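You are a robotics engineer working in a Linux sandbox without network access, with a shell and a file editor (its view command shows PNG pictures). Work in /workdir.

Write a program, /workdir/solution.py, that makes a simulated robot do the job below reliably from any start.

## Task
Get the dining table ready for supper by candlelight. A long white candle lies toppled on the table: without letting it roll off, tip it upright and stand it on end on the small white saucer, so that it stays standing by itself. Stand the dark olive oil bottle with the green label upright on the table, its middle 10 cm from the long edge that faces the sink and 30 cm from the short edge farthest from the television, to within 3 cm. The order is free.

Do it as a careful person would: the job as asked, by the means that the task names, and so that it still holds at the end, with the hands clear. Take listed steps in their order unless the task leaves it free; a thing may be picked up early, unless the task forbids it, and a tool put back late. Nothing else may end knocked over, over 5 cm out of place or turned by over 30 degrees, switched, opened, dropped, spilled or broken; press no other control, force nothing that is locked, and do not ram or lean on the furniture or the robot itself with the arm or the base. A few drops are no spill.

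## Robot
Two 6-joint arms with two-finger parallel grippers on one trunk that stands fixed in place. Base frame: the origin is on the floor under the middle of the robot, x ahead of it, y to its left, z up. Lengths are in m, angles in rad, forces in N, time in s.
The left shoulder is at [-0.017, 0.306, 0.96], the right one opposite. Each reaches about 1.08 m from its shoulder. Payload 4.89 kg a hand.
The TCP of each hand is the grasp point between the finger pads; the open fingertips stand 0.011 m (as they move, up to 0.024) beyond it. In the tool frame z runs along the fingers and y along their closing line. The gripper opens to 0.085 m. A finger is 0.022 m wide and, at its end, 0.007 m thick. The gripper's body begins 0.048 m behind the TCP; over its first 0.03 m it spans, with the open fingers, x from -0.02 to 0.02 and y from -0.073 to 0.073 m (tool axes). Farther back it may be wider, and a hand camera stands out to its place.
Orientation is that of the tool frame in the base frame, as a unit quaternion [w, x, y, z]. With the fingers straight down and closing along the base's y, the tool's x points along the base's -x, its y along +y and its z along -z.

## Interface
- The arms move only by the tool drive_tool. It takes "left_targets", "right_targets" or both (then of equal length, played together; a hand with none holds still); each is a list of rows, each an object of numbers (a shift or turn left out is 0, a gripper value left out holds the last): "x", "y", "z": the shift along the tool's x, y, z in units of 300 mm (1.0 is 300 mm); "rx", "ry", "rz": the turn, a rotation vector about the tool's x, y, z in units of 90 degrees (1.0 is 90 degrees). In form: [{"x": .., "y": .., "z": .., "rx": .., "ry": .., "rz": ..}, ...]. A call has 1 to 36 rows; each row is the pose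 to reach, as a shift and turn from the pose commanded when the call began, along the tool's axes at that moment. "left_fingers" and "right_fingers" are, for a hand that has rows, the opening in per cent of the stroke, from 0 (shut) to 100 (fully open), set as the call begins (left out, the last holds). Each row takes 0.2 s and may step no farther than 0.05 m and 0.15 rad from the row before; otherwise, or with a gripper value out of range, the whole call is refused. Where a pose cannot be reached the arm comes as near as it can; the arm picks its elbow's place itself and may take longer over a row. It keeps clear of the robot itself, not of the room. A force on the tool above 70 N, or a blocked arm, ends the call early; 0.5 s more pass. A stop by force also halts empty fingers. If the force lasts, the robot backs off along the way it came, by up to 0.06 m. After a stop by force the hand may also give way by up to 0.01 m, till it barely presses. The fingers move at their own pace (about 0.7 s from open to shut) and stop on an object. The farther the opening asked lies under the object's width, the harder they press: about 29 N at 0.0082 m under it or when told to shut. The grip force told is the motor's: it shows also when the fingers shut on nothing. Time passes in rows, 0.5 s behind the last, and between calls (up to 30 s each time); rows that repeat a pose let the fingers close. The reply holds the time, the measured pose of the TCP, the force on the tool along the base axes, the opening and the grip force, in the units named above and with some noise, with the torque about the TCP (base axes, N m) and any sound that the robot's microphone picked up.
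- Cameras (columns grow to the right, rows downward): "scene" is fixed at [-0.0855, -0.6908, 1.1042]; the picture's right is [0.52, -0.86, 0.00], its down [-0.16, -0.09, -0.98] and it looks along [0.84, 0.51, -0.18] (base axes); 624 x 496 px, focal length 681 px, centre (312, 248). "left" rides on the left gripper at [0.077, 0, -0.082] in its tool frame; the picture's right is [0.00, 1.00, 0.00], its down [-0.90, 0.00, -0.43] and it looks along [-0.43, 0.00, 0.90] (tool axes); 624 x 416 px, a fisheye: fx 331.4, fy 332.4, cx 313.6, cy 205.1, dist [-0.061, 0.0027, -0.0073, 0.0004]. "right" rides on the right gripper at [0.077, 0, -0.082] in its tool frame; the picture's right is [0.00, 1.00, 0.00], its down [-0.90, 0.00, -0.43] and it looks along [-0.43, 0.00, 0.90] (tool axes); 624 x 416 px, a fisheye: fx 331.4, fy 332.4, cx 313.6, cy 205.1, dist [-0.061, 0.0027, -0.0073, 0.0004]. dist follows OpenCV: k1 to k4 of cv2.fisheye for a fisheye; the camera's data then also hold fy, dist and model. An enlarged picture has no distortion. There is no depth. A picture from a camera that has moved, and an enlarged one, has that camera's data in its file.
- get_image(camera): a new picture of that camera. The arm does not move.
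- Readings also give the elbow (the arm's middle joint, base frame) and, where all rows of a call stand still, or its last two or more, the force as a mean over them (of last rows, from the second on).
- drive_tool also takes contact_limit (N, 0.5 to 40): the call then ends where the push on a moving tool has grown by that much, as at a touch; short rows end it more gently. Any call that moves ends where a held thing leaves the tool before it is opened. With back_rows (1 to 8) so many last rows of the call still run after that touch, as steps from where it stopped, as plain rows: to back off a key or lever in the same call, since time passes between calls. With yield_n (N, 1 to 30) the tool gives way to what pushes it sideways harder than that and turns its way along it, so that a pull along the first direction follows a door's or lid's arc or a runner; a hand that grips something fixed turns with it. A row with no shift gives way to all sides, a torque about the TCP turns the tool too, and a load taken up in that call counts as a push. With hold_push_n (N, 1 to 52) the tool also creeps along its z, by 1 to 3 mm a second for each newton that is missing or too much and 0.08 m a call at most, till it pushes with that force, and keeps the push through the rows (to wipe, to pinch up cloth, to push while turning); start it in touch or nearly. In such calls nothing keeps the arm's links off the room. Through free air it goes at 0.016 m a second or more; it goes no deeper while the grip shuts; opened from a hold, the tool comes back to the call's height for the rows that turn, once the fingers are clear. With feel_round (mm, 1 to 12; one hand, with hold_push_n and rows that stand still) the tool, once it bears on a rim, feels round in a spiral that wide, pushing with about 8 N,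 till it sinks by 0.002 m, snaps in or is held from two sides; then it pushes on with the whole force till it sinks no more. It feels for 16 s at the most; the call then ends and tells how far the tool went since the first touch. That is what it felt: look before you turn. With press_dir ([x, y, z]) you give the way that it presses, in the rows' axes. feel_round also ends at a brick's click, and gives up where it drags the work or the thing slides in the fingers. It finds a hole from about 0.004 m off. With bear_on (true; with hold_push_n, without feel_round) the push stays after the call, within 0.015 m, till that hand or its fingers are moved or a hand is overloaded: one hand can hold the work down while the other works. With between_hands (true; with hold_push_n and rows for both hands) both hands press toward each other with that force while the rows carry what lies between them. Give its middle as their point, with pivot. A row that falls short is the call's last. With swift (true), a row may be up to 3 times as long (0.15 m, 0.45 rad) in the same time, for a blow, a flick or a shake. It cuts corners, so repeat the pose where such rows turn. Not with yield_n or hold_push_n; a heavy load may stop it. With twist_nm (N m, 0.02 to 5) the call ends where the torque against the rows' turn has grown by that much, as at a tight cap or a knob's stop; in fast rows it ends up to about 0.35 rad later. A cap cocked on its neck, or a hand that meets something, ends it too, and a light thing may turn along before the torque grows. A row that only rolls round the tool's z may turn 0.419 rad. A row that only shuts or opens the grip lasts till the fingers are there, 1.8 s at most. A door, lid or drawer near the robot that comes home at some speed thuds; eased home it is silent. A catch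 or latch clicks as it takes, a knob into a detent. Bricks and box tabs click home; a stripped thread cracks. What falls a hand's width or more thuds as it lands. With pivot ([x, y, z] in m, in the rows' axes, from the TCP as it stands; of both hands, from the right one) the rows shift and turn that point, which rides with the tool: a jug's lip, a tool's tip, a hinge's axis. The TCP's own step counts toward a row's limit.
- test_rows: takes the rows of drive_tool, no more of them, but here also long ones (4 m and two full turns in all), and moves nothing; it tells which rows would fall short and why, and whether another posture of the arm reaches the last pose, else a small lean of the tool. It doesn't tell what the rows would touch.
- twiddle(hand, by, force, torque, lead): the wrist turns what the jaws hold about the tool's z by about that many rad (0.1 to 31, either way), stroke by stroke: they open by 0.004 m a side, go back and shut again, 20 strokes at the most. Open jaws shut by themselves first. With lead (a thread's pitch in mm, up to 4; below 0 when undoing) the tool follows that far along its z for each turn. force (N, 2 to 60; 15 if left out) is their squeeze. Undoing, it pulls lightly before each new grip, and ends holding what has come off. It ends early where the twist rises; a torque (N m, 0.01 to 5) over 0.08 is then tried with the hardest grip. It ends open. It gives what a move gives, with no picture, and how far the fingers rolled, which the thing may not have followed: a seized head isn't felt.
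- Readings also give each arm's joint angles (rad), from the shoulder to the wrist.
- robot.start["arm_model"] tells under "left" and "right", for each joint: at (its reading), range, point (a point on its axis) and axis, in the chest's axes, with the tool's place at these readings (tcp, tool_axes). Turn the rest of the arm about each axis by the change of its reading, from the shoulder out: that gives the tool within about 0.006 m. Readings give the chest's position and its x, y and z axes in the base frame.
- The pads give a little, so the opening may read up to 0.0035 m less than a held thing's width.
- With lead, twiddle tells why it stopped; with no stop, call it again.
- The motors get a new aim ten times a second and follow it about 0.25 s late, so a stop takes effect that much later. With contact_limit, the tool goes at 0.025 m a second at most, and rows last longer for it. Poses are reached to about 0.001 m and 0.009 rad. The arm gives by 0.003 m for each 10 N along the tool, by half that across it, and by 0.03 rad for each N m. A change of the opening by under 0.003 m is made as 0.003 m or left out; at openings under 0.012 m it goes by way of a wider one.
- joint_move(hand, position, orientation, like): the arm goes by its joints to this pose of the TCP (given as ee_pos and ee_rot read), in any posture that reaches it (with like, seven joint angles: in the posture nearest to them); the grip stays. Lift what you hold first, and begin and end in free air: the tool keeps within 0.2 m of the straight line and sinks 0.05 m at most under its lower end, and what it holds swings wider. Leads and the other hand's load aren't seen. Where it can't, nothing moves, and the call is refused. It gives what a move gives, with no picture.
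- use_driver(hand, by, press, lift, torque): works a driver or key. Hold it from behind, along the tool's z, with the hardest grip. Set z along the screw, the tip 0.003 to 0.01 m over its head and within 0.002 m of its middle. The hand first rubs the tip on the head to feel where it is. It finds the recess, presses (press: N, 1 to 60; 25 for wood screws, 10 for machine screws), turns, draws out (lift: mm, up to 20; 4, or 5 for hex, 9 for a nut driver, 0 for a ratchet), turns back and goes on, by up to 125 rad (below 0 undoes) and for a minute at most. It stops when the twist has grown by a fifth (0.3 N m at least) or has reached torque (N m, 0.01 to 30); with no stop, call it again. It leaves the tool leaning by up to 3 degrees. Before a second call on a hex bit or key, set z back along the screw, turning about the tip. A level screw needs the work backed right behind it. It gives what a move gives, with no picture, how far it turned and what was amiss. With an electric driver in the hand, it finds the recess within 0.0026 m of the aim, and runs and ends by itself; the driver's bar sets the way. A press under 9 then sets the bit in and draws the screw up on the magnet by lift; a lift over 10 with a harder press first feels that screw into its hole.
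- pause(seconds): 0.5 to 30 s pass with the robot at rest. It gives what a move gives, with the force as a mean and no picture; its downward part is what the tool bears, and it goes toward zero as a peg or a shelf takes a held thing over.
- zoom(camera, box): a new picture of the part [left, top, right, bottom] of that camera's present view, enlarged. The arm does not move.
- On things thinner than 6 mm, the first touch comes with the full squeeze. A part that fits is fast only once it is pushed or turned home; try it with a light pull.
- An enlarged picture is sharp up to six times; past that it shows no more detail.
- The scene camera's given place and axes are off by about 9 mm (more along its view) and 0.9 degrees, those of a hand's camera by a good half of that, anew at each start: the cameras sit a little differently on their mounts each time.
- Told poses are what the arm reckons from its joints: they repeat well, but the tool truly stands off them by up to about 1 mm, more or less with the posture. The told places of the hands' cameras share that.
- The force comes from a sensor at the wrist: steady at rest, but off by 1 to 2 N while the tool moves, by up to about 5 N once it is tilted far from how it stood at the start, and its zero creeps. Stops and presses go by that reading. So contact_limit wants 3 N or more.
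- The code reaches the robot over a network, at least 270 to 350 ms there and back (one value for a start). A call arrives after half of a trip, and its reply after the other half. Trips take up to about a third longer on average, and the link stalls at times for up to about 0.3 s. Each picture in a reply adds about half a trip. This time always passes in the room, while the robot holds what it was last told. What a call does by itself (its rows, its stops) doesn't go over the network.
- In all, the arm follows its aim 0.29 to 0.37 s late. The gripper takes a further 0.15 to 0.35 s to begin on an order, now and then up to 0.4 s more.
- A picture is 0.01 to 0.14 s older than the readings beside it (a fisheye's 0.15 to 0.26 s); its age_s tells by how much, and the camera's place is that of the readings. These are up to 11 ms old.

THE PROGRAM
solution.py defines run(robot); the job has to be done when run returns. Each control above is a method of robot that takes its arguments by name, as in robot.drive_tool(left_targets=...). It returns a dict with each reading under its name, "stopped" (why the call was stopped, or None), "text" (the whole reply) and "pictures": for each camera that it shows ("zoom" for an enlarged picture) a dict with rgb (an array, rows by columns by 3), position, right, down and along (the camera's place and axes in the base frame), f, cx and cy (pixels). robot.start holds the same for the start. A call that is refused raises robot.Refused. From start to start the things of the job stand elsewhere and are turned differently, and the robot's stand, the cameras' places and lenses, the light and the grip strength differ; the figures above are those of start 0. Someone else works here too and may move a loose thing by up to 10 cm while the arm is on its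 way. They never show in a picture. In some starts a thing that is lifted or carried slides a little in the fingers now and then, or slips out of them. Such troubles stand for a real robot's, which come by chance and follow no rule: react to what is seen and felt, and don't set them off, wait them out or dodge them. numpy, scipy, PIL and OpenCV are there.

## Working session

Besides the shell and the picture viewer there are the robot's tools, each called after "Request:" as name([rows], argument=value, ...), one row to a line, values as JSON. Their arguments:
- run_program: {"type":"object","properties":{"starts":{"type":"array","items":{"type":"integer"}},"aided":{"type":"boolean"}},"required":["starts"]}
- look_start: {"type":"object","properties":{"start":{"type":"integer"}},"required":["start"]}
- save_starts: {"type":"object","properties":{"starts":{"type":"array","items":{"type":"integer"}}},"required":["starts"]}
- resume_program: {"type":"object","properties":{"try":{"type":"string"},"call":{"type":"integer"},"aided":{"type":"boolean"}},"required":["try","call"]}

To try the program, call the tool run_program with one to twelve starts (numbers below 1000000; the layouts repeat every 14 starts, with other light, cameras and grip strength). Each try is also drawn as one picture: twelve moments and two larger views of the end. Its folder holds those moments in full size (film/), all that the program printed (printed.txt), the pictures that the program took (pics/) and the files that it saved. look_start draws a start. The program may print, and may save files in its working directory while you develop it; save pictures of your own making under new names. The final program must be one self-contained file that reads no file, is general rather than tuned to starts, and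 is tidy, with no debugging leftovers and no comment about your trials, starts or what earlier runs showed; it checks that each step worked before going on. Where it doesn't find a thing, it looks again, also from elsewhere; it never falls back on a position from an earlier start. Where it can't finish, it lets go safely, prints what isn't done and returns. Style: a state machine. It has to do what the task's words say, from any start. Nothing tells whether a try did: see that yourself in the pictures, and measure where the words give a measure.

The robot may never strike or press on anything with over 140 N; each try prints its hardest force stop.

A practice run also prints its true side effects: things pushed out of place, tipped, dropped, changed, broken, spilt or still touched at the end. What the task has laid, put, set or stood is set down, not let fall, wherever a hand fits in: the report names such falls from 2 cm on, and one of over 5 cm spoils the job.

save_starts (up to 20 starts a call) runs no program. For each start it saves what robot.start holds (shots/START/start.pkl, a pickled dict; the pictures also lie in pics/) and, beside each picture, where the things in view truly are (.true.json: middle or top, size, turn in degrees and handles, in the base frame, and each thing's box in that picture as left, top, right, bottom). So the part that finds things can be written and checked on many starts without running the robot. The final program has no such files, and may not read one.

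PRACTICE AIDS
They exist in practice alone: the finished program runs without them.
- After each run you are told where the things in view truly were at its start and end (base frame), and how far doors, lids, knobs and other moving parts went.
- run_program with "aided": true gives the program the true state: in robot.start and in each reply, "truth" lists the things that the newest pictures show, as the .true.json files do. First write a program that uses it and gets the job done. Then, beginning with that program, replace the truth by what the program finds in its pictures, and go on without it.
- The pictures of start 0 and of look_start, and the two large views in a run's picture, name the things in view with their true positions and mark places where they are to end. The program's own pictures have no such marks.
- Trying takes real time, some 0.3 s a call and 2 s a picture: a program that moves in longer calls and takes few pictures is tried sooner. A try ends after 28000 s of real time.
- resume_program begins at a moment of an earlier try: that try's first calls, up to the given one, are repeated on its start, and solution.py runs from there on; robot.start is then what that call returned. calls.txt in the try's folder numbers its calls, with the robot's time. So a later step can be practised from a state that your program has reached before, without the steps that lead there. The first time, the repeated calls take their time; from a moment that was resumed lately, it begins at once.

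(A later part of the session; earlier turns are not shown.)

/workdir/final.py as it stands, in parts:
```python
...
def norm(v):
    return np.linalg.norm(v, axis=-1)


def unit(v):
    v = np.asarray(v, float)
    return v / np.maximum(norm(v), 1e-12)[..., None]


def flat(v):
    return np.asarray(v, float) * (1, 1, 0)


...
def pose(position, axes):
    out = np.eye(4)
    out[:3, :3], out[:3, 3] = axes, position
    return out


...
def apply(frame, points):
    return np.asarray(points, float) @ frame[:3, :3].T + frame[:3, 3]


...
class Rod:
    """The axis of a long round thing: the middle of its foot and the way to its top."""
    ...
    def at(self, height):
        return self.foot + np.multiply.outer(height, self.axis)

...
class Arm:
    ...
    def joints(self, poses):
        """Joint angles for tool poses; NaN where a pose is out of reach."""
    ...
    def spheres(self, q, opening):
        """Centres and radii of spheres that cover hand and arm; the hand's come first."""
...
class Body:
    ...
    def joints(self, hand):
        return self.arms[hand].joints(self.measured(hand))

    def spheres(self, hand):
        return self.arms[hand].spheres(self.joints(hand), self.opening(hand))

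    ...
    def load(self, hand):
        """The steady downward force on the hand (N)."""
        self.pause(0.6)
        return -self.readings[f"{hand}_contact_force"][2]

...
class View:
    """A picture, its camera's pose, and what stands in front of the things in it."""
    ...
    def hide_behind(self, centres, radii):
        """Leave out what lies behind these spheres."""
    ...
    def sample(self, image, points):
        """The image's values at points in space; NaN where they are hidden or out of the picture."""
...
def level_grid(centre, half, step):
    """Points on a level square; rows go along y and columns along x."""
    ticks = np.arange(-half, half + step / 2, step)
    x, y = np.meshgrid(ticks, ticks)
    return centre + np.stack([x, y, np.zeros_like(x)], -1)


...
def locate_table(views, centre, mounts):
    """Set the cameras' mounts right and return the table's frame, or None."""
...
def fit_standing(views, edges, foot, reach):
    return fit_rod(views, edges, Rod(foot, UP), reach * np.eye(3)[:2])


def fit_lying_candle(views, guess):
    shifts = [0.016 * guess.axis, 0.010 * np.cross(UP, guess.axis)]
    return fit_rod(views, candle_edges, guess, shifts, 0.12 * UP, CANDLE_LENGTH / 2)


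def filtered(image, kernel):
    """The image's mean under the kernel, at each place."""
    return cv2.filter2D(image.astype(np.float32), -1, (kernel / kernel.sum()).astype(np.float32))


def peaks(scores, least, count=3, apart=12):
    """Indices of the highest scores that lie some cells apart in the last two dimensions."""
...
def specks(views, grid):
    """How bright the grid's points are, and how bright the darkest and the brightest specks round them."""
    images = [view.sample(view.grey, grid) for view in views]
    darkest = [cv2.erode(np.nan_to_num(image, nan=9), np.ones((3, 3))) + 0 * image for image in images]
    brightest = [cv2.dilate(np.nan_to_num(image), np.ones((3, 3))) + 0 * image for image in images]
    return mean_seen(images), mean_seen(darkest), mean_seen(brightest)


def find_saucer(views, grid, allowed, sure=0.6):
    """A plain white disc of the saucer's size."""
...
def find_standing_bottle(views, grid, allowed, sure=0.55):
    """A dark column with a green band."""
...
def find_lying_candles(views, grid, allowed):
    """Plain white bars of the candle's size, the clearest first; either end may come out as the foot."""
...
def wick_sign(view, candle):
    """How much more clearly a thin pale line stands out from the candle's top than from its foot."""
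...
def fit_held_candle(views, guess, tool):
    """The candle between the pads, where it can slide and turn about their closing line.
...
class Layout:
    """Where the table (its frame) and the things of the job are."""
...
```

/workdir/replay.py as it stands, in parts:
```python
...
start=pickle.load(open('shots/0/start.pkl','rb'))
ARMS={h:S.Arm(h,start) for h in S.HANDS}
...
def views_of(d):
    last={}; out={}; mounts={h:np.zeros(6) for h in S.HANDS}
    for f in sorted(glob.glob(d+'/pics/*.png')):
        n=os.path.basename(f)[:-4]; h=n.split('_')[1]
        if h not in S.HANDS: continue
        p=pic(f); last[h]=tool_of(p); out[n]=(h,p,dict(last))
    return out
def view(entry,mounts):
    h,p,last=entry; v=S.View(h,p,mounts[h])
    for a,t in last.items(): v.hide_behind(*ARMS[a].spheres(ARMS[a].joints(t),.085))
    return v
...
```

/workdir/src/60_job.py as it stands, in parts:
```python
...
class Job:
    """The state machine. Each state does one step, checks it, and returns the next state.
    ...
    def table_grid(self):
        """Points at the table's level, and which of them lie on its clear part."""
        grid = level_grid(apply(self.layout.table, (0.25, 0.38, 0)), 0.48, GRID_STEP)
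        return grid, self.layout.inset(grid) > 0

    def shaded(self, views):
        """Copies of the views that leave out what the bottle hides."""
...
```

View /workdir/pics/t.png

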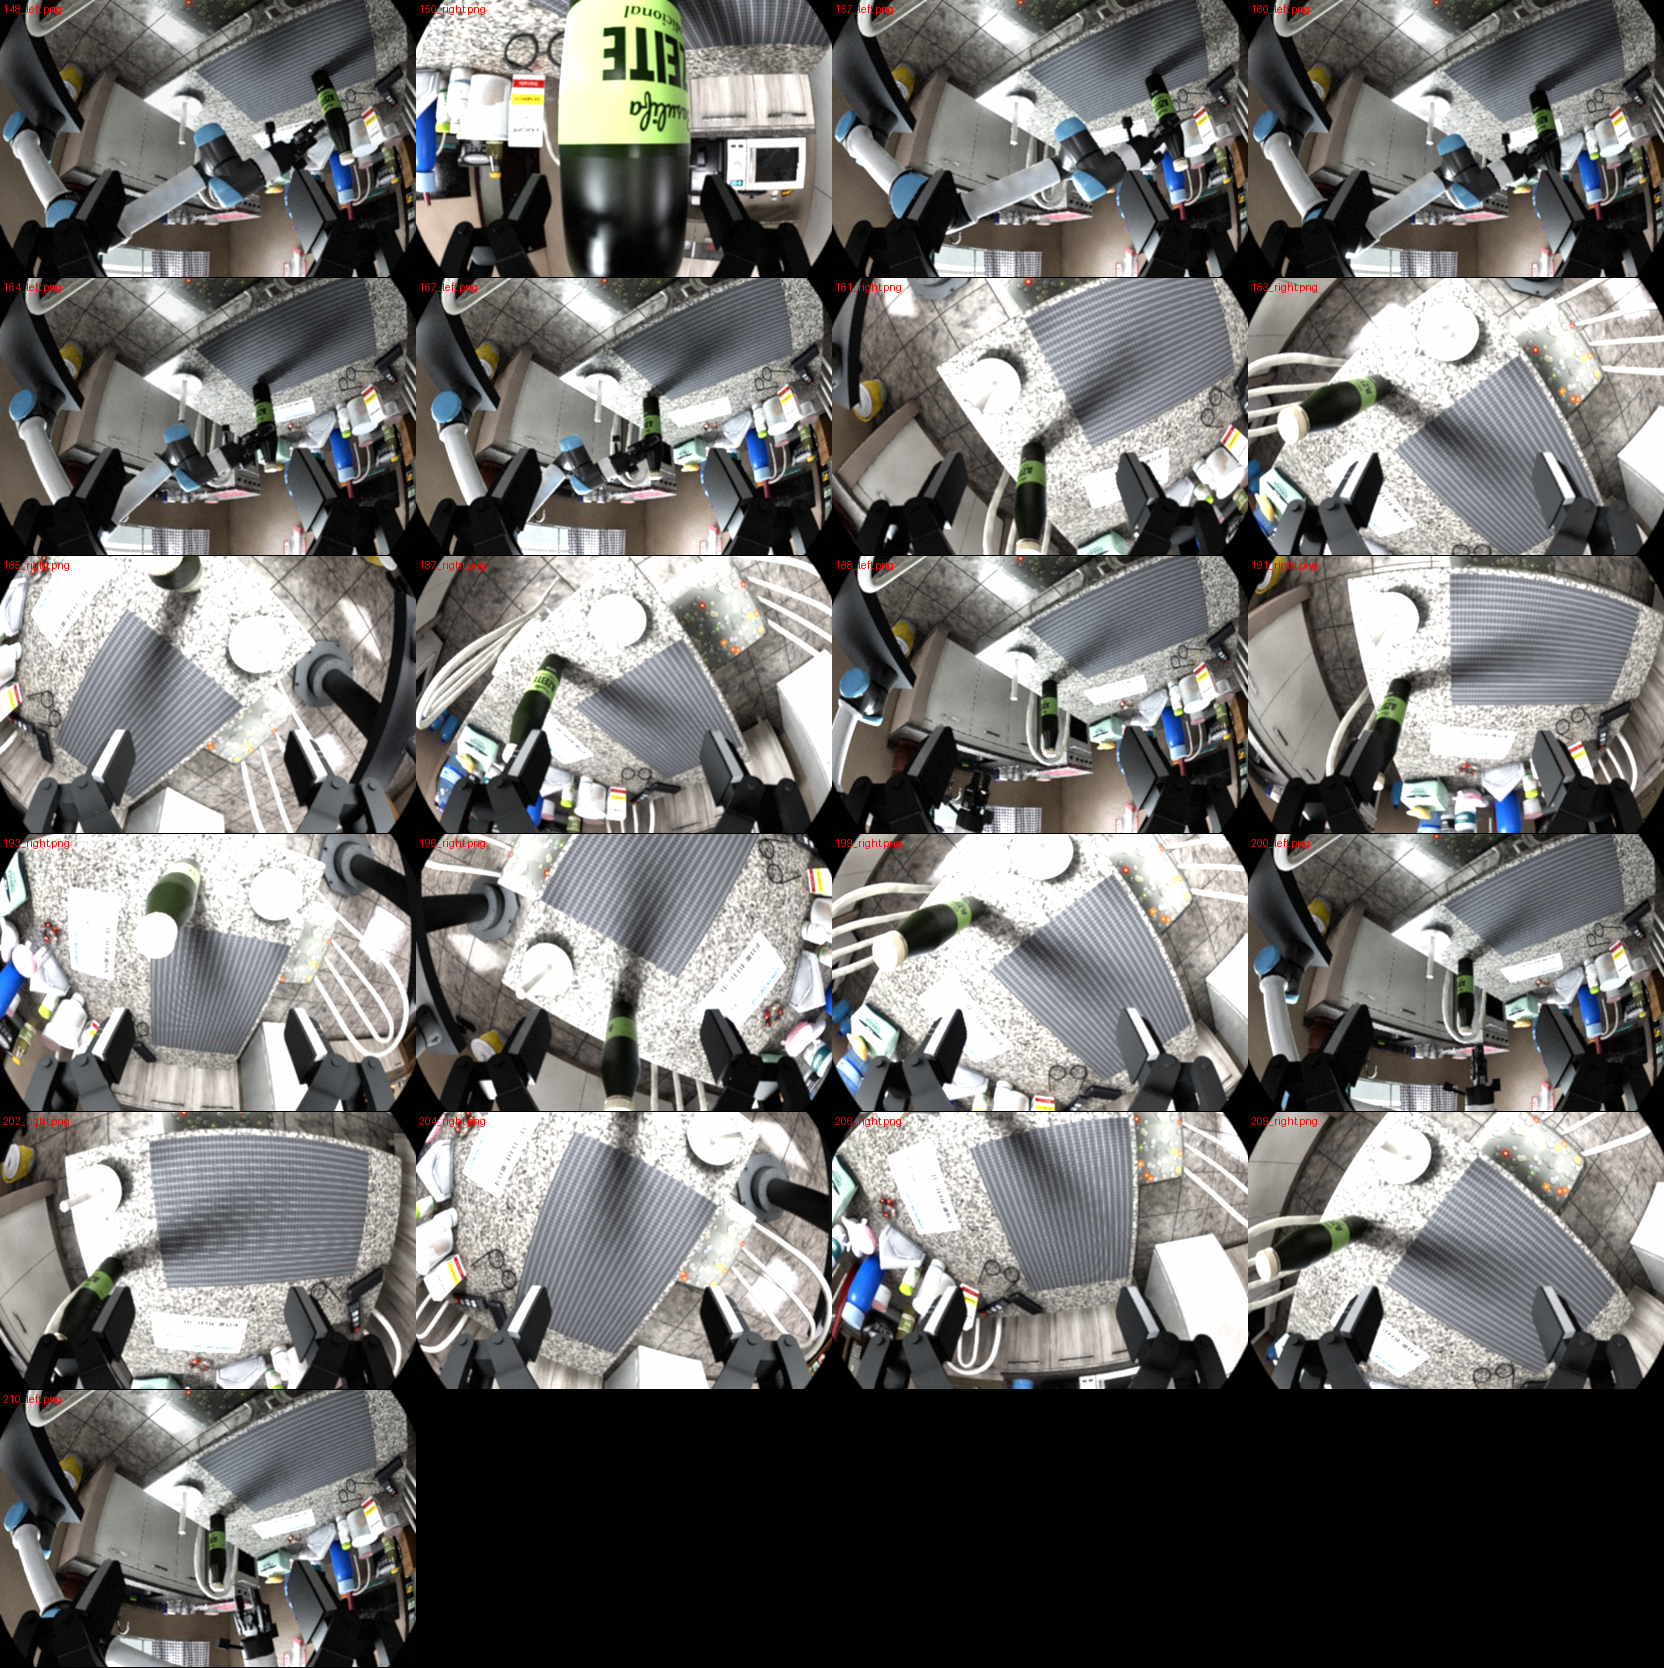

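```bash
cd /workdir && cat > rounds.py <<'EOF'
"""offline: gather the inspect rounds of non-dev runs (views + table + mounts) into a pickle"""
import sys, glob, pickle, numpy as np, re
from replay import *
SAUCER={0:(.622,-.368),1:(.7,.18),2:(.622,-.297),3:(.7,.23),4:(.7,.18),5:(.7,.28),6:(.658,-.262),7:(.622,-.297),8:(.7,.23),9:(.622,-.297),10:(.7,.18),11:(.7,.23),12:(.7,.18),13:(.75,.23)}
def rounds(d):
    E=views_of(d); names=list(E); n=int(re.search(r'start(\d+)',d).group(1)); s=np.array([*SAUCER[n%14],.76])
    work='right' if s[1]<0 else 'left'
    out=[]; cur=[]
    for k in names:
        h,p,_=E[k]
        if int(k[:3])==0: continue
        if h==work and p['position'][2]>1.15: cur.append(k)
        elif h!=work and len(cur)>=3: out.append(cur[-4:]+[k]); cur=[]
        else: cur=[]
    mounts={h:np.zeros(6) for h in S.HANDS}
    first=[k for k in names if 0<int(k[:3])<=int(out[0][-1][:3])]
    table=S.locate_table([view(E[k],mounts) for k in first],s+(.08,0,0),mounts)
    return dict(run=d,saucer=s,table=table,mounts=mounts,rounds=[[(k,E[k]) for k in r] for r in out])
if __name__=='__main__':
    for d in sorted(sum((glob.glob(f'runs/{a}_start*') for a in sys.argv[1:]),[])):
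        r=rounds(d); pickle.dump(r,open(d+'/rounds.pkl','wb')); print(d,r['table'] is not None,[x[0][0]+'..'+x[-1][0] for x in r['rounds']],flush=True)
EOF
(python rounds.py 014 015 > /tmp/a.txt 2>&1 &  python rounds.py 017 > /tmp/b.txt 2>&1; wait); cat /tmp/a.txt /tmp/b.txt | sed 's/_right//g; s/_left//g'
```

```text
runs/014_start100 True ['015..024', '081..090', '135..143', '147..157']
runs/014_start101 True ['015..024', '082..090', '134..142']
runs/014_start102 True ['016..025', '084..092', '136..144']
runs/014_start103 True ['016..025', '085..093', '137..145']
runs/014_start104 True ['015..024', '084..092', '147..155']
runs/014_start105 True ['016..025', '082..091', '146..154']
runs/014_start106 True ['016..025', '084..092', '136..144']
runs/014_start107 True ['016..025', '084..093', '135..143']
runs/014_start108 True ['016..025', '084..092', '142..150']
runs/014_start109 True ['015..024', '083..091', '135..143']
runs/014_start110 True ['015..024', '082..090', '145..153']
runs/014_start111 True ['016..025', '083..091', '131..139']
runs/015_start112 True ['015..025', '083..092', '107..116', '131..139', '222..229']
runs/015_start113 True ['016..024', '083..091', '158..166']
runs/015_start114 True ['015..024', '081..090', '145..153']
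runs/015_start115 True ['016..025', '084..092', '142..150', '189..196']
runs/015_start116 True ['016..025', '083..091', '145..153']
runs/015_start117 True ['016..025', '084..092', '132..140']
runs/015_start118 True ['016..025', '085..093', '138..146']
runs/015_start119 True ['016..025', '083..091', '143..151']
runs/015_start120 True ['015..023', '082..090', '161..169']
runs/015_start121 True ['015..024', '081..090', '132..140']
runs/015_start122 True ['016..025', '083..091', '131..139']
runs/015_start123 True ['016..025', '083..091', '138..146']
runs/017_start210 True ['026..036', '041..052', '108..116', '118..128', '130..138', '181..188', '191..200', '202..210']
runs/017_start211 True ['016..025', '084..092', '169..177']
runs/017_start212 True ['016..026', '083..092', '136..144']
runs/017_start213 True ['016..025', '083..091', '135..143']
runs/017_start214 True ['016..025', '084..092', '136..144']
runs/017_start215 True ['016..025', '083..091', '131..139']
runs/017_start216 True ['016..026', '085..093', '138..146']
runs/017_start217 True ['016..025', '083..092', '137..145']
runs/017_start218 True ['016..025', '084..092', '136..144']
runs/017_start219 True ['016..025', '082..091', '133..141']
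runs/017_start220 True ['015..024', '082..090', '130..138']
runs/017_start221 True ['016..025', '084..092', '136..144']
```

```bash
cd /workdir && cat > t_saucer.py <<'EOF'
import sys, glob, pickle, numpy as np
from replay import *
def cands(vs,grid,allowed,least=0.02):
    radius = S.norm(S.level_grid(np.zeros(3), 0.075, S.GRID_STEP))
    bright, plain, _ = S.specks(vs, grid + S.UP * S.SAUCER_RIM)
    scores = S.filtered(plain, abs(radius - 0.04) < 0.016) - S.filtered(bright, abs(radius - S.SAUCER_RADIUS - 0.008) < 0.005)
    for idx in S.peaks(scores*allowed,least):
        r,s=S.fit_standing(vs,S.saucer_edges,grid[idx],.015); yield r,float(scores[idx]),float(s)
for d in sorted(sum((glob.glob(f'runs/{a}/rounds.pkl') for a in sys.argv[1:]),[])):
    R=pickle.load(open(d,'rb'))
    for rd in R['rounds']:
        vs=[view(e,R['mounts']) for k,e in rd]
        job=S.Job.__new__(S.Job); job.layout=S.Layout(R['table']); area=job.table_grid()
        job.layout.bottle=S.find_standing_bottle(vs,*area); vs=job.shaded(vs)
        sat=np.mean([np.mean(e[1]['rgb'].min(-1)>245) for k,e in rd[:-1]])
        print(R['run'][5:],rd[0][0][:3],'sat %.2f'%sat,'B' if job.layout.bottle else '-',' | '.join(f"{'*' if S.norm(S.flat(r.foot-R['saucer']))<.01 else ' '} {a:.2f} {s:.2f}" for r,a,s in cands(vs,*area)),flush=True)
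EOF
(python t_saucer.py '014*' '015_start11*' > /tmp/a.txt 2>&1 &  python t_saucer.py '017*' '015_start12*' > /tmp/b.txt 2>&1; wait); cat /tmp/a.txt /tmp/b.txt | cut -c1-80 | awk '{ if ($7+0<0.36 || $8+0<0.8 || $6!="*") print }'; cat /tmp/a.txt /tmp/b.txt | wc -l
```

```text
014_start100 015 sat 0.11 B * 0.27 0.88 |   0.21 0.19 |   0.16 0.15
014_start100 081 sat 0.05 B * 0.30 0.87 |   0.22 0.36 |   0.17 0.15
014_start100 135 sat 0.07 B * 0.29 0.87 |   0.16 0.18 |   0.15 0.20
014_start100 147 sat 0.07 B * 0.30 0.78 |   0.11 0.10 |   0.11 0.18
014_start101 015 sat 0.04 B * 0.33 0.85 |   0.12 0.48 |   0.09 0.48
014_start101 082 sat 0.05 B * 0.33 0.85 |   0.13 0.46 |   0.09 0.50
014_start101 134 sat 0.04 B * 0.34 0.90 |   0.11 0.05 |   0.11 0.75
014_start104 084 sat 0.06 B * 0.35 0.87 |   0.20 0.56 |   0.14 0.35
014_start105 082 sat 0.11 B * 0.30 0.82 |   0.16 0.43 |   0.12 0.36
014_start105 146 sat 0.07 B * 0.34 0.87 |   0.17 0.16 |   0.15 0.13
014_start106 084 sat 0.08 B * 0.34 0.92 |   0.11 0.34 |   0.10 0.59
014_start109 015 sat 0.05 B * 0.35 0.95 |   0.10 0.27 |   0.09 0.58
015_start112 015 sat 0.10 B * 0.27 0.80 |   0.11 0.31 |   0.09 0.28
015_start112 083 sat 0.08 B * 0.28 0.78 |   0.11 0.00 |   0.10 0.38
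015_start112 107 sat 0.06 B * 0.29 0.78 |   0.09 0.31 |   0.09 0.31
015_start112 131 sat 0.12 B * 0.24 0.73 |   0.10 0.23 |   0.10 0.00
015_start112 222 sat 0.07 B * 0.26 0.80 |   0.16 0.18 |   0.10 0.18
015_start113 083 sat 0.00 B * 0.35 0.87 |   0.11 0.52 |   0.11 0.22
015_start114 081 sat 0.04 B * 0.35 0.90 |   0.23 0.40 |   0.11 0.00
015_start119 083 sat 0.02 B * 0.35 0.88 |   0.13 0.32 |   0.12 0.22
015_start119 143 sat 0.03 B * 0.35 0.88 |   0.17 0.19 |   0.13 0.10
015_start121 015 sat 0.06 B * 0.33 0.88 |   0.13 0.09 |   0.12 0.25
015_start121 081 sat 0.07 B * 0.31 0.88 |   0.14 0.08 |   0.13 0.32
015_start121 132 sat 0.04 B * 0.33 0.88 |   0.16 0.20 |   0.14 0.25
015_start122 016 sat 0.09 B * 0.30 0.82 |   0.10 0.32 |   0.09 0.45
015_start122 083 sat 0.05 B * 0.33 0.85 |   0.09 0.50 |   0.09 0.31
015_start122 131 sat 0.05 B * 0.33 0.83 |   0.12 0.30 |   0.12 0.29
017_start210 026 sat 0.19 B * 0.23 0.55 |   0.15 0.36 |   0.14 0.33
017_start210 041 sat 0.17 B * 0.22 0.61 |   0.11 0.20 |   0.09 0.45
017_start210 108 sat 0.19 B * 0.22 0.53 |   0.16 0.23 |   0.15 0.06
017_start210 118 sat 0.22 B * 0.20 0.50 |   0.10 0.14 |   0.10 0.52
017_start210 130 sat 0.19 B * 0.21 0.48 |   0.15 0.19 |   0.11 0.31
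017_start210 181 sat 0.16 B * 0.22 0.53 |   0.18 0.10 |   0.15 0.06
017_start210 191 sat 0.19 B * 0.21 0.52 |   0.18 0.19 |   0.15 0.16
017_start210 202 sat 0.15 B   0.22 0.28 | * 0.21 0.46 |   0.17 0.13
017_start214 016 sat 0.05 B * 0.35 0.83 |   0.09 0.31 |   0.09 0.25
017_start214 084 sat 0.06 B * 0.35 0.92 |   0.10 0.36 |   0.09 0.40
017_start216 138 sat 0.09 B * 0.35 0.90 |   0.14 0.16 |   0.12 0.30
017_start219 082 sat 0.06 B * 0.33 0.90 |   0.10 0.18 |   0.08 0.31
017_start219 133 sat 0.04 B * 0.34 0.85 |   0.13 0.08 |   0.10 0.26
117
```

```bash
cd /workdir && cat > t_hist.py <<'EOF'
import sys, glob, pickle, numpy as np
from replay import *
for d in sorted(glob.glob('runs/01[457]*/rounds.pkl')):
    R=pickle.load(open(d,'rb')); rd=R['rounds'][0]; o=[]
    for k,e in rd:
        rgb=e[1]['rgb'].astype(np.float32)+4; p=np.percentile(rgb[::4,::4],90,axis=(0,1)); g=(rgb/p).mean(-1)
        v=view(e,R['mounts']); pts=S.apply(R['table'],np.array([(x,y,0) for x in np.arange(.2,.4,.004) for y in np.arange(.02,.2,.004)]))
        gr=v.sample(g,pts)
        o.append('p90 %3d med %.2f gran %.2f'%(p.mean(),np.median(g),np.nanmedian(gr) if np.isfinite(gr).any() else 0))
    print(R['run'][5:],' | '.join(o[i] for i in (0,1,3,4)))
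EOF
python t_hist.py
```

```text
014_start100 p90 241 med 0.58 gran 0.98 | p90 252 med 0.64 gran 0.95 | p90 257 med 0.65 gran 0.94 | p90 200 med 0.52 gran 1.13
014_start101 p90 225 med 0.53 gran 0.97 | p90 229 med 0.50 gran 0.97 | p90 229 med 0.50 gran 1.00 | p90 258 med 0.60 gran 0.91
014_start102 p90 231 med 0.54 gran 0.98 | p90 242 med 0.54 gran 0.97 | p90 217 med 0.49 gran 1.01 | p90 218 med 0.54 gran 0.90
014_start103 p90 199 med 0.53 gran 0.97 | p90 210 med 0.51 gran 0.97 | p90 190 med 0.47 gran 1.02 | p90 217 med 0.58 gran 0.90
014_start104 p90 219 med 0.52 gran 0.98 | p90 239 med 0.60 gran 0.90 | p90 231 med 0.60 gran 0.87 | p90 183 med 0.49 gran 1.14
014_start105 p90 215 med 0.53 gran 0.99 | p90 228 med 0.59 gran 0.90 | p90 250 med 0.60 gran 0.88 | p90 170 med 0.47 gran 1.15
014_start106 p90 246 med 0.54 gran 0.94 | p90 225 med 0.53 gran 0.95 | p90 221 med 0.50 gran 0.99 | p90 234 med 0.54 gran 0.87
014_start107 p90 203 med 0.53 gran 0.98 | p90 216 med 0.58 gran 0.88 | p90 210 med 0.60 gran 0.86 | p90 171 med 0.49 gran 1.12
014_start108 p90 188 med 0.52 gran 0.98 | p90 171 med 0.51 gran 0.96 | p90 165 med 0.49 gran 0.99 | p90 236 med 0.54 gran 0.86
014_start109 p90 233 med 0.56 gran 0.98 | p90 236 med 0.55 gran 0.96 | p90 238 med 0.51 gran 0.99 | p90 231 med 0.57 gran 0.90
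014_start110 p90 238 med 0.56 gran 0.97 | p90 223 med 0.53 gran 0.97 | p90 234 med 0.51 gran 1.00 | p90 243 med 0.51 gran 0.87
014_start111 p90 227 med 0.54 gran 0.97 | p90 222 med 0.49 gran 1.00 | p90 198 med 0.47 gran 1.01 | p90 239 med 0.55 gran 0.90
015_start112 p90 249 med 0.59 gran 0.99 | p90 245 med 0.63 gran 0.93 | p90 257 med 0.63 gran 0.94 | p90 205 med 0.49 gran 1.13
015_start113 p90 196 med 0.58 gran 0.96 | p90 170 med 0.55 gran 0.96 | p90 171 med 0.53 gran 1.00 | p90 248 med 0.55 gran 0.88
015_start114 p90 212 med 0.51 gran 0.96 | p90 225 med 0.57 gran 0.90 | p90 227 med 0.58 gran 0.88 | p90 164 med 0.49 gran 1.17
015_start115 p90 202 med 0.54 gran 0.96 | p90 196 med 0.52 gran 0.96 | p90 198 med 0.49 gran 0.99 | p90 239 med 0.54 gran 0.88
015_start116 p90 214 med 0.53 gran 0.98 | p90 199 med 0.52 gran 0.98 | p90 211 med 0.47 gran 1.02 | p90 212 med 0.53 gran 0.91
015_start117 p90 235 med 0.53 gran 0.97 | p90 235 med 0.51 gran 0.97 | p90 199 med 0.48 gran 1.01 | p90 256 med 0.56 gran 0.90
015_start118 p90 206 med 0.50 gran 0.98 | p90 216 med 0.58 gran 0.90 | p90 236 med 0.59 gran 0.87 | p90 192 med 0.47 gran 1.15
015_start119 p90 224 med 0.50 gran 1.01 | p90 227 med 0.60 gran 0.91 | p90 224 med 0.60 gran 0.89 | p90 182 med 0.48 gran 1.15
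015_start120 p90 247 med 0.54 gran 0.95 | p90 223 med 0.53 gran 0.97 | p90 225 med 0.50 gran 1.00 | p90 226 med 0.54 gran 0.87
015_start121 p90 217 med 0.55 gran 1.00 | p90 245 med 0.60 gran 0.89 | p90 234 med 0.60 gran 0.88 | p90 192 med 0.50 gran 1.14
015_start122 p90 241 med 0.53 gran 0.99 | p90 237 med 0.48 gran 0.99 | p90 231 med 0.46 gran 1.03 | p90 229 med 0.55 gran 0.90
015_start123 p90 230 med 0.56 gran 0.97 | p90 223 med 0.54 gran 0.96 | p90 212 med 0.51 gran 0.99 | p90 233 med 0.53 gran 0.86
017_start210 p90 257 med 0.58 gran 1.00 | p90 258 med 0.62 gran 0.97 | p90 259 med 0.68 gran 0.99 | p90 189 med 0.49 gran 1.11
017_start211 p90 247 med 0.53 gran 0.94 | p90 217 med 0.52 gran 0.94 | p90 238 med 0.48 gran 0.98 | p90 222 med 0.53 gran 0.88
017_start212 p90 191 med 0.55 gran 0.97 | p90 222 med 0.61 gran 0.92 | p90 224 med 0.62 gran 0.90 | p90 188 med 0.50 gran 1.16
017_start213 p90 219 med 0.52 gran 0.98 | p90 207 med 0.49 gran 0.95 | p90 206 med 0.48 gran 1.00 | p90 257 med 0.53 gran 0.88
017_start214 p90 246 med 0.54 gran 0.98 | p90 233 med 0.53 gran 0.96 | p90 219 med 0.50 gran 1.00 | p90 257 med 0.58 gran 0.92
017_start215 p90 217 med 0.55 gran 0.98 | p90 215 med 0.53 gran 0.97 | p90 210 med 0.50 gran 1.01 | p90 248 med 0.55 gran 0.85
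017_start216 p90 209 med 0.49 gran 1.00 | p90 245 med 0.58 gran 0.90 | p90 248 med 0.58 gran 0.87 | p90 174 med 0.48 gran 1.15
017_start217 p90 194 med 0.52 gran 0.98 | p90 209 med 0.60 gran 0.92 | p90 207 med 0.61 gran 0.90 | p90 194 med 0.50 gran 1.15
017_start218 p90 225 med 0.54 gran 0.95 | p90 221 med 0.54 gran 0.96 | p90 216 med 0.50 gran 1.00 | p90 221 med 0.57 gran 0.89
017_start219 p90 225 med 0.51 gran 0.99 | p90 232 med 0.57 gran 0.89 | p90 251 med 0.58 gran 0.89 | p90 192 med 0.47 gran 1.16
017_start220 p90 228 med 0.52 gran 0.97 | p90 244 med 0.52 gran 0.97 | p90 229 med 0.49 gran 1.00 | p90 219 med 0.53 gran 0.87
017_start221 p90 234 med 0.55 gran 0.97 | p90 253 med 0.53 gran 0.96 | p90 216 med 0.49 gran 1.00 | p90 233 med 0.55 gran 0.86
```

```bash
cd /workdir && cat > t_over.py <<'EOF'
import sys, glob, pickle, numpy as np, cv2
from replay import *
from t_common import *
variants=sys.argv[1].split(','); 
for name in sys.argv[2:]:
    R=pickle.load(open(f'runs/{name}/rounds.pkl','rb'))
    for ri in (0,1):
      rd=R['rounds'][ri]
      for gain in ((1,1.08) if '210' in name else (1,1.15,1.3)):
        o=[]
        for var in variants:
            vs=[mk(e,R['mounts'],gain if i<len(rd)-1 else 1,var) for i,(k,e) in enumerate(rd)]
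            job=S.Job.__new__(S.Job); job.layout=S.Layout(R['table']); area=job.table_grid()
            job.layout.bottle=S.find_standing_bottle(vs,*area); vs=job.shaded(vs)
            c=list(cands(vs,*area)); good=[(a,s) for r,a,s in c if S.norm(S.flat(r.foot-R['saucer']))<.01]; bad=[(a,s) for r,a,s in c if S.norm(S.flat(r.foot-R['saucer']))>=.01 and a>.17]
            o.append(('B' if job.layout.bottle else '-')+(' %.2f %.2f'%good[0] if good else ' ---- ----')+(' (%.2f %.2f)'%max(bad,key=lambda b:b[1]) if bad else ' '*12))
        print(name[9:],ri,'%.2f sat %.2f'%(gain,np.mean([v.sat for v in vs[:-1]])),' | '.join(o),flush=True)
EOF
cat > t_common.py <<'EOF'
import numpy as np
from replay import *
def cands(vs,grid,allowed,least=0.02):
    radius = S.norm(S.level_grid(np.zeros(3), 0.075, S.GRID_STEP))
    bright, plain, _ = S.specks(vs, grid + S.UP * S.SAUCER_RIM)
    scores = S.filtered(plain, abs(radius - 0.04) < 0.016) - S.filtered(bright, abs(radius - S.SAUCER_RADIUS - 0.008) < 0.005)
    for idx in S.peaks(scores*allowed,least):
        r,s=S.fit_standing(vs,S.saucer_edges,grid[idx],.015); yield r,float(scores[idx]),float(s)
def brighter(p,gain):
    p=dict(p); p['rgb']=np.clip(p['rgb']*float(gain),0,255).astype(np.uint8); return p
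def mk(e,mounts,gain,var):
    h,p,last=e; p=brighter(p,gain); v=view((h,p,last),mounts); v.sat=np.mean(p['rgb'].min(-1)>245)
    rgb=p['rgb'].astype(np.float32)+4; rgb/=np.percentile(rgb[::4,::4],90,axis=(0,1)).astype(np.float32)
    if var[0]=='g': v.grey=v.grey**(1+float(var[1:])*v.sat)
    if var[0]=='h': v.grey=v.grey**(1+float(var[1:])*max(v.sat-.07,0))
    if var[0]=='m': v.grey=rgb.min(-1)**(1+float(var[1:])*v.sat)
    return v
EOF
(python t_over.py n,g5,h12,m5 017_start210 015_start112 014_start100 > /tmp/a.txt 2>&1 &  python t_over.py n,g5,h12,m5 014_start105 015_start122 014_start101 > /tmp/b.txt 2>&1; wait); cat /tmp/a.txt /tmp/b.txt
```

```text
210 0 1.00 sat 0.19 B 0.23 0.55             | B 0.31 0.78             | B 0.33 0.78             | B 0.32 0.78            
210 0 1.08 sat 0.23 B 0.20 0.50             | B 0.30 0.60             | B 0.33 0.70             | B 0.31 0.62            
210 1 1.00 sat 0.17 B 0.22 0.61             | B 0.29 0.75             | B 0.31 0.79             | B 0.30 0.77            
210 1 1.08 sat 0.22 B 0.20 0.54             | B 0.28 0.62             | B 0.30 0.71             | B 0.29 0.64            
112 0 1.00 sat 0.10 B 0.27 0.80             | B 0.34 0.83             | B 0.31 0.83             | B 0.34 0.83            
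112 0 1.15 sat 0.20 B 0.21 0.65             | B 0.30 0.77             | B 0.33 0.78             | B 0.32 0.78            
112 0 1.30 sat 0.28 B 0.17 0.42             | B 0.27 0.53             | B 0.30 0.68             | B 0.28 0.65            
112 1 1.00 sat 0.08 B 0.28 0.78             | B 0.34 0.83             | B 0.30 0.78             | B 0.33 0.83            
112 1 1.15 sat 0.19 B 0.22 0.65             | B 0.30 0.77             | B 0.33 0.77             | B 0.32 0.78            
112 1 1.30 sat 0.27 B 0.19 0.42             | B 0.27 0.60             | B 0.30 0.67             | B 0.28 0.63            
100 0 1.00 sat 0.11 B 0.27 0.88 (0.21 0.19) | B 0.35 0.90 (0.21 0.36) | B 0.33 0.88 (0.20 0.27) | B 0.34 0.88 (0.19 0.31)
100 0 1.15 sat 0.22 B 0.21 0.58 (0.22 0.15) | B 0.31 0.80 (0.23 0.29) | B 0.34 0.80 (0.23 0.29) | B 0.31 0.80 (0.21 0.31)
100 0 1.30 sat 0.31 B 0.17 0.43 (0.21 0.11) | B 0.27 0.57 (0.22 0.21) | B 0.30 0.65 (0.22 0.37) | B 0.27 0.62 (0.21 0.21)
100 1 1.00 sat 0.05 B 0.30 0.87 (0.22 0.36) | B 0.35 0.87 (0.23 0.36) | B 0.30 0.87 (0.22 0.36) | B 0.34 0.87 (0.20 0.36)
100 1 1.15 sat 0.16 B 0.24 0.75 (0.22 0.17) | B 0.32 0.82 (0.22 0.29) | B 0.34 0.82 (0.22 0.36) | B 0.33 0.83 (0.20 0.38)
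100 1 1.30 sat 0.25 B 0.20 0.50 (0.21 0.12) | B 0.29 0.70 (0.22 0.30) | B 0.32 0.75 (0.23 0.30) | B 0.29 0.73 (0.21 0.29)
105 0 1.00 sat 0.06 B 0.36 0.88             | B 0.41 0.90 (0.18 0.50) | B 0.37 0.88 (0.17 0.42) | B 0.41 0.88            
105 0 1.15 sat 0.14 B 0.29 0.78             | B 0.38 0.88             | B 0.39 0.87             | B 0.38 0.87            
105 0 1.30 sat 0.22 B 0.24 0.65             | B 0.33 0.73             | B 0.37 0.78 (0.17 0.46) | B 0.34 0.75            
105 1 1.00 sat 0.11 B 0.30 0.82             | B 0.37 0.85 (0.18 0.44) | B 0.36 0.85 (0.18 0.46) | B 0.37 0.85            
105 1 1.15 sat 0.20 B 0.25 0.65             | B 0.34 0.83             | B 0.37 0.83             | B 0.34 0.83            
105 1 1.30 sat 0.28 B 0.22 0.48             | B 0.31 0.67             | B 0.34 0.72             | B 0.31 0.68            
122 0 1.00 sat 0.09 B 0.30 0.82             | B 0.36 0.88             | B 0.33 0.88             | B 0.36 0.88            
122 0 1.15 sat 0.18 B 0.24 0.60             | B 0.31 0.77             | B 0.33 0.80             | B 0.32 0.83            
122 0 1.30 sat 0.25 B 0.21 0.55             | B 0.28 0.60             | B 0.31 0.62             | B 0.29 0.60            
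122 1 1.00 sat 0.05 B 0.33 0.85             | B 0.37 0.87             | B 0.34 0.85             | B 0.36 0.87            
122 1 1.15 sat 0.13 B 0.27 0.73             | B 0.33 0.82             | B 0.34 0.82             | B 0.34 0.82            
122 1 1.30 sat 0.21 B 0.23 0.58             | B 0.30 0.68             | B 0.32 0.72             | B 0.31 0.73            
101 0 1.00 sat 0.04 B 0.33 0.85             | B 0.39 0.92             | B 0.35 0.88             | B 0.38 0.92            
101 0 1.15 sat 0.13 B 0.26 0.75             | B 0.35 0.85             | B 0.36 0.85             | B 0.36 0.87            
101 0 1.30 sat 0.20 B 0.22 0.57             | B 0.32 0.70             | B 0.34 0.75             | B 0.33 0.80            
101 1 1.00 sat 0.05 B 0.33 0.85             | B 0.40 0.88             | B 0.36 0.87             | B 0.39 0.88            
101 1 1.15 sat 0.14 B 0.27 0.72             | B 0.35 0.82             | B 0.36 0.82             | B 0.37 0.83            
101 1 1.30 sat 0.21 B 0.23 0.58             | B 0.32 0.67             | B 0.34 0.73             | B 0.34 0.75            
```

```bash
cd /workdir && cat > t_over2.py <<'EOF'
import sys, glob, pickle, numpy as np
from replay import *
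from t_common import brighter
from scipy.spatial.transform import Rotation
def sat(p): return np.mean(p['rgb'][::4,::4].min(-1)>245)
def tool(l,h):
    w,x,y,z=l['readings'][h+'_ee_rot']; return S.pose(l['readings'][h+'_ee_pos'],Rotation.from_quat([x,y,z,w]).as_matrix())
def run(d,target,var):
    log=pickle.load(open(d+'/log.pkl','rb')); M=log[-1]['mounts']; table=log[-1]['table']
    i0=next(i for i,l in enumerate(log) if l['tag']=='inspect'); work=log[i0]['cam']
    iz=next(i for i,l in enumerate(log) if l['zoom']); rd=list(range(i0,iz))
    g=next((g for g in np.arange(1,2.5,.02) if np.mean([sat(brighter(log[i]['pic'],g)) for i in rd[:-1]])>=target),1)
    gain={h:(g if h==work else 1.25 if target else 1) for h in S.HANDS}
    def V(i,mounts=M):
        l=log[i]; p=brighter(l['pic'],gain[l['cam']]); v=S.View(l['cam'],p,mounts[l['cam']])
        for h in S.HANDS: v.hide_behind(*ARMS[h].spheres(ARMS[h].joints(tool(l,h)),l['readings'][h+'_width']))
        s=sat(p)
        if l['zoom'] and var=='p': s=sat(brighter(next(x for x in log[i::-1] if not x['zoom'] and x['cam']==l['cam'])['pic'],gain[l['cam']]))
        if var=='n' or (l['zoom'] and var=='f'): s=0
        v.grey=v.grey**min(1+12*max(s-.07,0),3.5); return v
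    T={}
    for l in log[:iz+4]: T.update(l['truth'])
    c=np.array(T['candle']['centre']); s=np.array(T['saucer']['centre']); o=[]
    m={h:np.zeros(6) for h in S.HANDS}
    t0=S.locate_table([V(i,m) for i in range(2)],np.array([.8,0,.76]),m)
    t=S.locate_table([V(i,m) for i in range(iz)],S.apply(table,(.15,.2,0)),m)
    o.append('T%s '%('+' if t0 is not None else '-')+('None ' if t is None else '%4.1f'%(1000*S.norm(S.apply(t,(.3,.1,0))-S.apply(table,(.3,.1,0))))))
    job=S.Job.__new__(S.Job); job.layout=S.Layout(table); area=job.table_grid(); vs=[V(i) for i in rd]
    job.layout.bottle=S.find_standing_bottle(vs,*area); vs=job.shaded(vs)
    sa=S.find_saucer(vs,*area); o.append('S%s'%('-' if sa is None else '+' if S.norm(S.flat(sa.foot-s))<.006 else '!'))
    bars=S.find_lying_candles(vs,*area); ok=[b for b in bars[:2] if S.norm(b.at(.075)-c)<.008]
    o.append('L %.2f'%S.fit_lying_candle(vs,ok[0])[1] if ok else 'L ----')
    u=table[:3,1]*-1
    ax=S.unit(ok[0].axis) if ok else u
    true=S.Rod(c-.075*ax,ax)
    ir=next(i for i,l in enumerate(log) if l['tag']=='reach_candle'); z=V(ir-1); seen,sup=S.fit_lying_candle([z],true)
    o.append('Z %.2f w%5.2f'%(sup,S.wick_sign(z,seen)*np.sign(ax@table[:3,1])))
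    f=[S.fit_lying_candle([V(i)],true) for i,l in enumerate(log) if l['tag'] in('reach_candle','pick_candle') and l['cam']==work]
    o.append('R %.2f %.1f'%(min(x[1] for x in f),1000*max(S.norm(x[0].at(.075)-c) for x in f)))
    f=[]
    for i,l in enumerate(log):
        if l['tag'] in('bring_candle','stand_candle') and l['zoom']:
            cc=np.array(l['truth']['candle']['centre']); r,sp=S.fit_held_candle(job.shaded([V(i)]),S.Rod(cc-.075*S.UP+(0,0,.002),S.UP),tool(l,work)); f.append((sp,np.degrees(r.lean),1000*S.norm(r.at(.075)-cc)))
    f=np.array(f); o.append('H %.2f %.1f° %.1f'%(f[:,0].min(),f[:,1].max(),f[:,2].max()))
    zs=[i for i,l in enumerate(log) if l['zoom']]
    o.append('E %.2f/%.2f'%tuple(S.fit_standing([V(i) for i in pair],S.candle_edges,S.flat(s)+S.UP*.764,.024)[1] for pair in (zs[-2:],zs[:2])))
    print(d[9:],'%.2f'%target,var,' '.join(o),flush=True)
for d in sys.argv[2:]:
    for target in (0,.2):
        for var in sys.argv[1].split(','): run('runs/'+d,target,var)
EOF
(python t_over2.py n,f,p,o 013_start84 013_start73 013_start75 013_start77 > /tmp/a.txt 2>&1 &  python t_over2.py n,f,p,o 016_start112 013_start74 013_start76 013_start86 > /tmp/b.txt 2>&1; wait); cat /tmp/a.txt /tmp/b.txt
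```

```text
start84 0.00 n T+  0.1 S+ L 0.92 Z 1.00 w-0.37 R 1.00 1.5 H 0.87 0.4° 1.7 E 0.82/0.15
start84 0.00 f T+  0.1 S+ L 0.92 Z 1.00 w-0.37 R 1.00 1.5 H 0.87 0.4° 1.7 E 0.82/0.15
start84 0.00 p T+  0.1 S+ L 0.92 Z 1.00 w-0.37 R 1.00 1.5 H 0.87 0.4° 1.7 E 0.82/0.15
start84 0.00 o T+  0.1 S+ L 0.92 Z 1.00 w-0.37 R 1.00 1.5 H 0.87 0.4° 1.7 E 0.82/0.15
start84 0.20 n T+  0.2 S+ L 0.70 Z 1.00 w-0.34 R 0.90 1.5 H 0.87 0.4° 1.7 E 0.78/0.07
start84 0.20 f T+  0.4 S+ L 0.79 Z 1.00 w-0.34 R 0.90 1.6 H 0.87 0.4° 1.7 E 0.78/0.07
start84 0.20 p T+  0.4 S+ L 0.79 Z 0.60 w-0.60 R 0.90 1.6 H 0.87 0.4° 1.7 E 0.78/0.20
start84 0.20 o T+  0.4 S+ L 0.79 Z 0.60 w-0.58 R 0.90 1.6 H 0.87 0.4° 1.7 E 0.75/0.15
start73 0.00 n T+  0.3 S+ L 0.91 Z 0.95 w-0.25 R 0.95 1.6 H 0.78 0.0° 1.0 E 0.80/0.10
start73 0.00 f T+  0.3 S+ L 0.92 Z 0.95 w-0.25 R 1.00 1.8 H 0.78 0.0° 1.0 E 0.80/0.10
start73 0.00 p T+  0.3 S+ L 0.92 Z 0.95 w-0.25 R 1.00 1.8 H 0.78 0.1° 1.0 E 0.80/0.10
start73 0.00 o T+  0.3 S+ L 0.92 Z 0.95 w-0.25 R 1.00 1.8 H 0.78 0.0° 1.0 E 0.80/0.10
start73 0.20 n T+  0.4 S- L ---- Z 0.95 w-0.27 R 0.90 1.3 H 0.78 0.1° 1.1 E 0.75/0.07
start73 0.20 f T+  1.6 S+ L 0.66 Z 0.95 w-0.27 R 0.90 2.0 H 0.78 0.1° 1.1 E 0.75/0.07
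start73 0.20 p T+  1.6 S+ L 0.66 Z 0.95 w-0.39 R 0.90 2.0 H 0.67 0.2° 1.1 E 0.85/0.12
start73 0.20 o T+  1.6 S+ L 0.66 Z 0.60 w-0.48 R 0.90 2.0 H 0.78 0.1° 1.1 E 0.80/0.15
start75 0.00 n T+  0.3 S+ L 0.96 Z 0.95 w-0.27 R 1.00 0.8 H 0.76 0.1° 1.8 E 0.82/0.10
start75 0.00 f T+  0.3 S+ L 0.96 Z 0.95 w-0.27 R 1.00 0.8 H 0.76 0.1° 1.8 E 0.82/0.10
start75 0.00 p T+  0.3 S+ L 0.96 Z 0.95 w-0.27 R 1.00 0.8 H 0.76 0.1° 1.8 E 0.82/0.10
start75 0.00 o T+  0.3 S+ L 0.96 Z 0.95 w-0.27 R 1.00 0.8 H 0.76 0.1° 1.8 E 0.82/0.10
start75 0.20 n T+  0.4 S- L ---- Z 0.95 w-0.27 R 0.90 1.2 H 0.71 0.1° 1.7 E 0.72/0.07
start75 0.20 f T+  1.5 S+ L 0.71 Z 0.95 w-0.27 R 1.00 1.0 H 0.71 0.1° 1.7 E 0.72/0.07
start75 0.20 p T+  1.5 S+ L 0.71 Z 1.00 w-0.47 R 1.00 1.0 H 0.76 0.1° 1.7 E 0.75/0.15
start75 0.20 o T+  1.5 S+ L 0.71 Z 0.60 w-0.64 R 1.00 1.0 H 0.76 0.1° 1.7 E 0.75/0.15
start77 0.00 n T+  0.2 S+ L 0.87 Z 1.00 w-0.31 R 1.00 1.6 H 0.81 0.5° 0.9 E 0.78/0.17
start77 0.00 f T+  0.2 S+ L 0.87 Z 1.00 w-0.31 R 1.00 1.6 H 0.81 0.5° 0.9 E 0.78/0.17
start77 0.00 p T+  0.2 S+ L 0.87 Z 1.00 w-0.31 R 1.00 1.6 H 0.81 0.5° 0.9 E 0.78/0.17
start77 0.00 o T+  0.2 S+ L 0.87 Z 1.00 w-0.31 R 1.00 1.6 H 0.81 0.5° 0.9 E 0.78/0.17
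start77 0.20 n T+  0.7 S+ L 0.59 Z 1.00 w-0.31 R 0.90 1.7 H 0.81 0.5° 0.9 E 0.75/0.17
start77 0.20 f T+  0.8 S+ L 0.67 Z 1.00 w-0.31 R 0.90 1.9 H 0.81 0.5° 0.9 E 0.75/0.17
start77 0.20 p T+  0.8 S+ L 0.67 Z 0.60 w-0.68 R 0.90 1.9 H 0.81 0.5° 0.9 E 0.75/0.15
start77 0.20 o T+  0.8 S+ L 0.67 Z 1.00 w-0.55 R 0.90 1.9 H 0.81 0.5° 0.9 E 0.75/0.17
start112 0.00 n T+  0.2 S+ L 0.80 Z 1.00 w-0.30 R 1.00 1.4 H 0.80 1.0° 0.8 E 0.75/0.12
start112 0.00 f T+  0.2 S+ L 0.82 Z 1.00 w-0.30 R 1.00 1.4 H 0.80 1.0° 0.8 E 0.75/0.12
start112 0.00 p T+  0.2 S+ L 0.82 Z 1.00 w-0.37 R 1.00 1.4 H 0.80 1.0° 0.8 E 0.75/0.23
start112 0.00 o T+  0.2 S+ L 0.82 Z 1.00 w-0.37 R 1.00 1.4 H 0.80 1.0° 0.8 E 0.75/0.17
start112 0.20 n T-  0.2 S- L 0.57 Z 1.00 w-0.28 R 0.90 1.4 H 0.87 1.0° 0.8 E 0.78/0.05
start112 0.20 f T+  0.7 S+ L 0.66 Z 1.00 w-0.28 R 1.00 1.5 H 0.87 1.0° 0.8 E 0.78/0.05
start112 0.20 p T+  0.7 S+ L 0.66 Z 0.60 w-0.62 R 1.00 1.5 H 0.80 1.0° 0.8 E 0.75/0.15
start112 0.20 o T+  0.7 S+ L 0.66 Z 0.95 w-0.53 R 1.00 1.5 H 0.80 1.0° 0.8 E 0.75/0.15
start74 0.00 n T+  0.2 S+ L 0.97 Z 0.95 w-0.33 R 1.00 1.3 H 0.80 0.2° 1.5 E 0.90/0.12
start74 0.00 f T+  0.2 S+ L 0.97 Z 0.95 w-0.33 R 1.00 1.3 H 0.80 0.2° 1.5 E 0.90/0.12
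start74 0.00 p T+  0.2 S+ L 0.97 Z 0.95 w-0.33 R 1.00 1.3 H 0.80 0.2° 1.5 E 0.90/0.12
start74 0.00 o T+  0.2 S+ L 0.97 Z 0.95 w-0.38 R 1.00 1.3 H 0.80 0.2° 1.5 E 0.90/0.12
start74 0.20 n T+  0.9 S- L ---- Z 0.95 w-0.30 R 0.90 1.2 H 0.73 0.2° 1.7 E 0.88/0.10
start74 0.20 f T+  1.5 S+ L 0.74 Z 0.95 w-0.30 R 0.90 1.3 H 0.73 0.2° 1.7 E 0.88/0.10
start74 0.20 p T+  1.5 S+ L 0.74 Z 1.00 w-0.49 R 0.90 1.3 H 0.67 0.2° 1.5 E 0.88/0.15
start74 0.20 o T+  1.5 S+ L 0.74 Z 0.60 w-0.63 R 0.90 1.3 H 0.73 0.2° 1.7 E 0.88/0.10
start76 0.00 n T+  0.2 S+ L 0.90 Z 1.00 w-0.36 R 1.00 1.5 H 0.88 0.7° 1.3 E 0.75/0.15
start76 0.00 f T+  0.2 S+ L 0.90 Z 1.00 w-0.36 R 1.00 1.5 H 0.88 0.7° 1.3 E 0.75/0.15
start76 0.00 p T+  0.2 S+ L 0.90 Z 1.00 w-0.58 R 1.00 1.5 H 0.88 0.7° 1.3 E 0.78/0.15
start76 0.00 o T+  0.2 S+ L 0.90 Z 1.00 w-0.41 R 1.00 1.5 H 0.88 0.7° 1.3 E 0.75/0.15
start76 0.20 n T-  0.2 S+ L 0.67 Z 1.00 w-0.29 R 0.85 1.5 H 0.94 0.7° 1.3 E 0.75/0.15
start76 0.20 f T+  0.6 S+ L 0.77 Z 1.00 w-0.29 R 0.90 1.7 H 0.94 0.7° 1.3 E 0.75/0.15
start76 0.20 p T+  0.6 S+ L 0.77 Z 0.60 w-0.68 R 0.90 1.7 H 0.94 0.7° 1.3 E 0.75/0.17
start76 0.20 o T+  0.6 S+ L 0.77 Z 1.00 w-0.53 R 0.90 1.7 H 0.94 0.7° 1.3 E 0.75/0.17
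start86 0.00 n T+  0.1 S+ L 0.89 Z 1.00 w-0.35 R 1.00 1.8 H 0.93 0.7° 0.8 E 0.80/0.17
start86 0.00 f T+  0.1 S+ L 0.89 Z 1.00 w-0.35 R 1.00 1.8 H 0.93 0.7° 0.8 E 0.80/0.17
start86 0.00 p T+  0.1 S+ L 0.89 Z 1.00 w-0.42 R 1.00 1.8 H 0.93 0.7° 0.8 E 0.80/0.17
start86 0.00 o T+  0.1 S+ L 0.89 Z 1.00 w-0.35 R 1.00 1.8 H 0.93 0.7° 0.8 E 0.80/0.17
start86 0.20 n T+  0.3 S+ L 0.63 Z 1.00 w-0.31 R 0.90 1.9 H 0.93 0.7° 0.8 E 0.75/0.17
start86 0.20 f T+  0.5 S+ L 0.75 Z 1.00 w-0.31 R 0.90 1.9 H 0.93 0.7° 0.8 E 0.75/0.17
start86 0.20 p T+  0.5 S+ L 0.75 Z 0.60 w-0.68 R 0.90 1.9 H 0.93 0.7° 0.8 E 0.75/0.17
start86 0.20 o T+  0.5 S+ L 0.75 Z 1.00 w-0.54 R 0.90 1.9 H 0.87 0.7° 0.8 E 0.75/0.15
```

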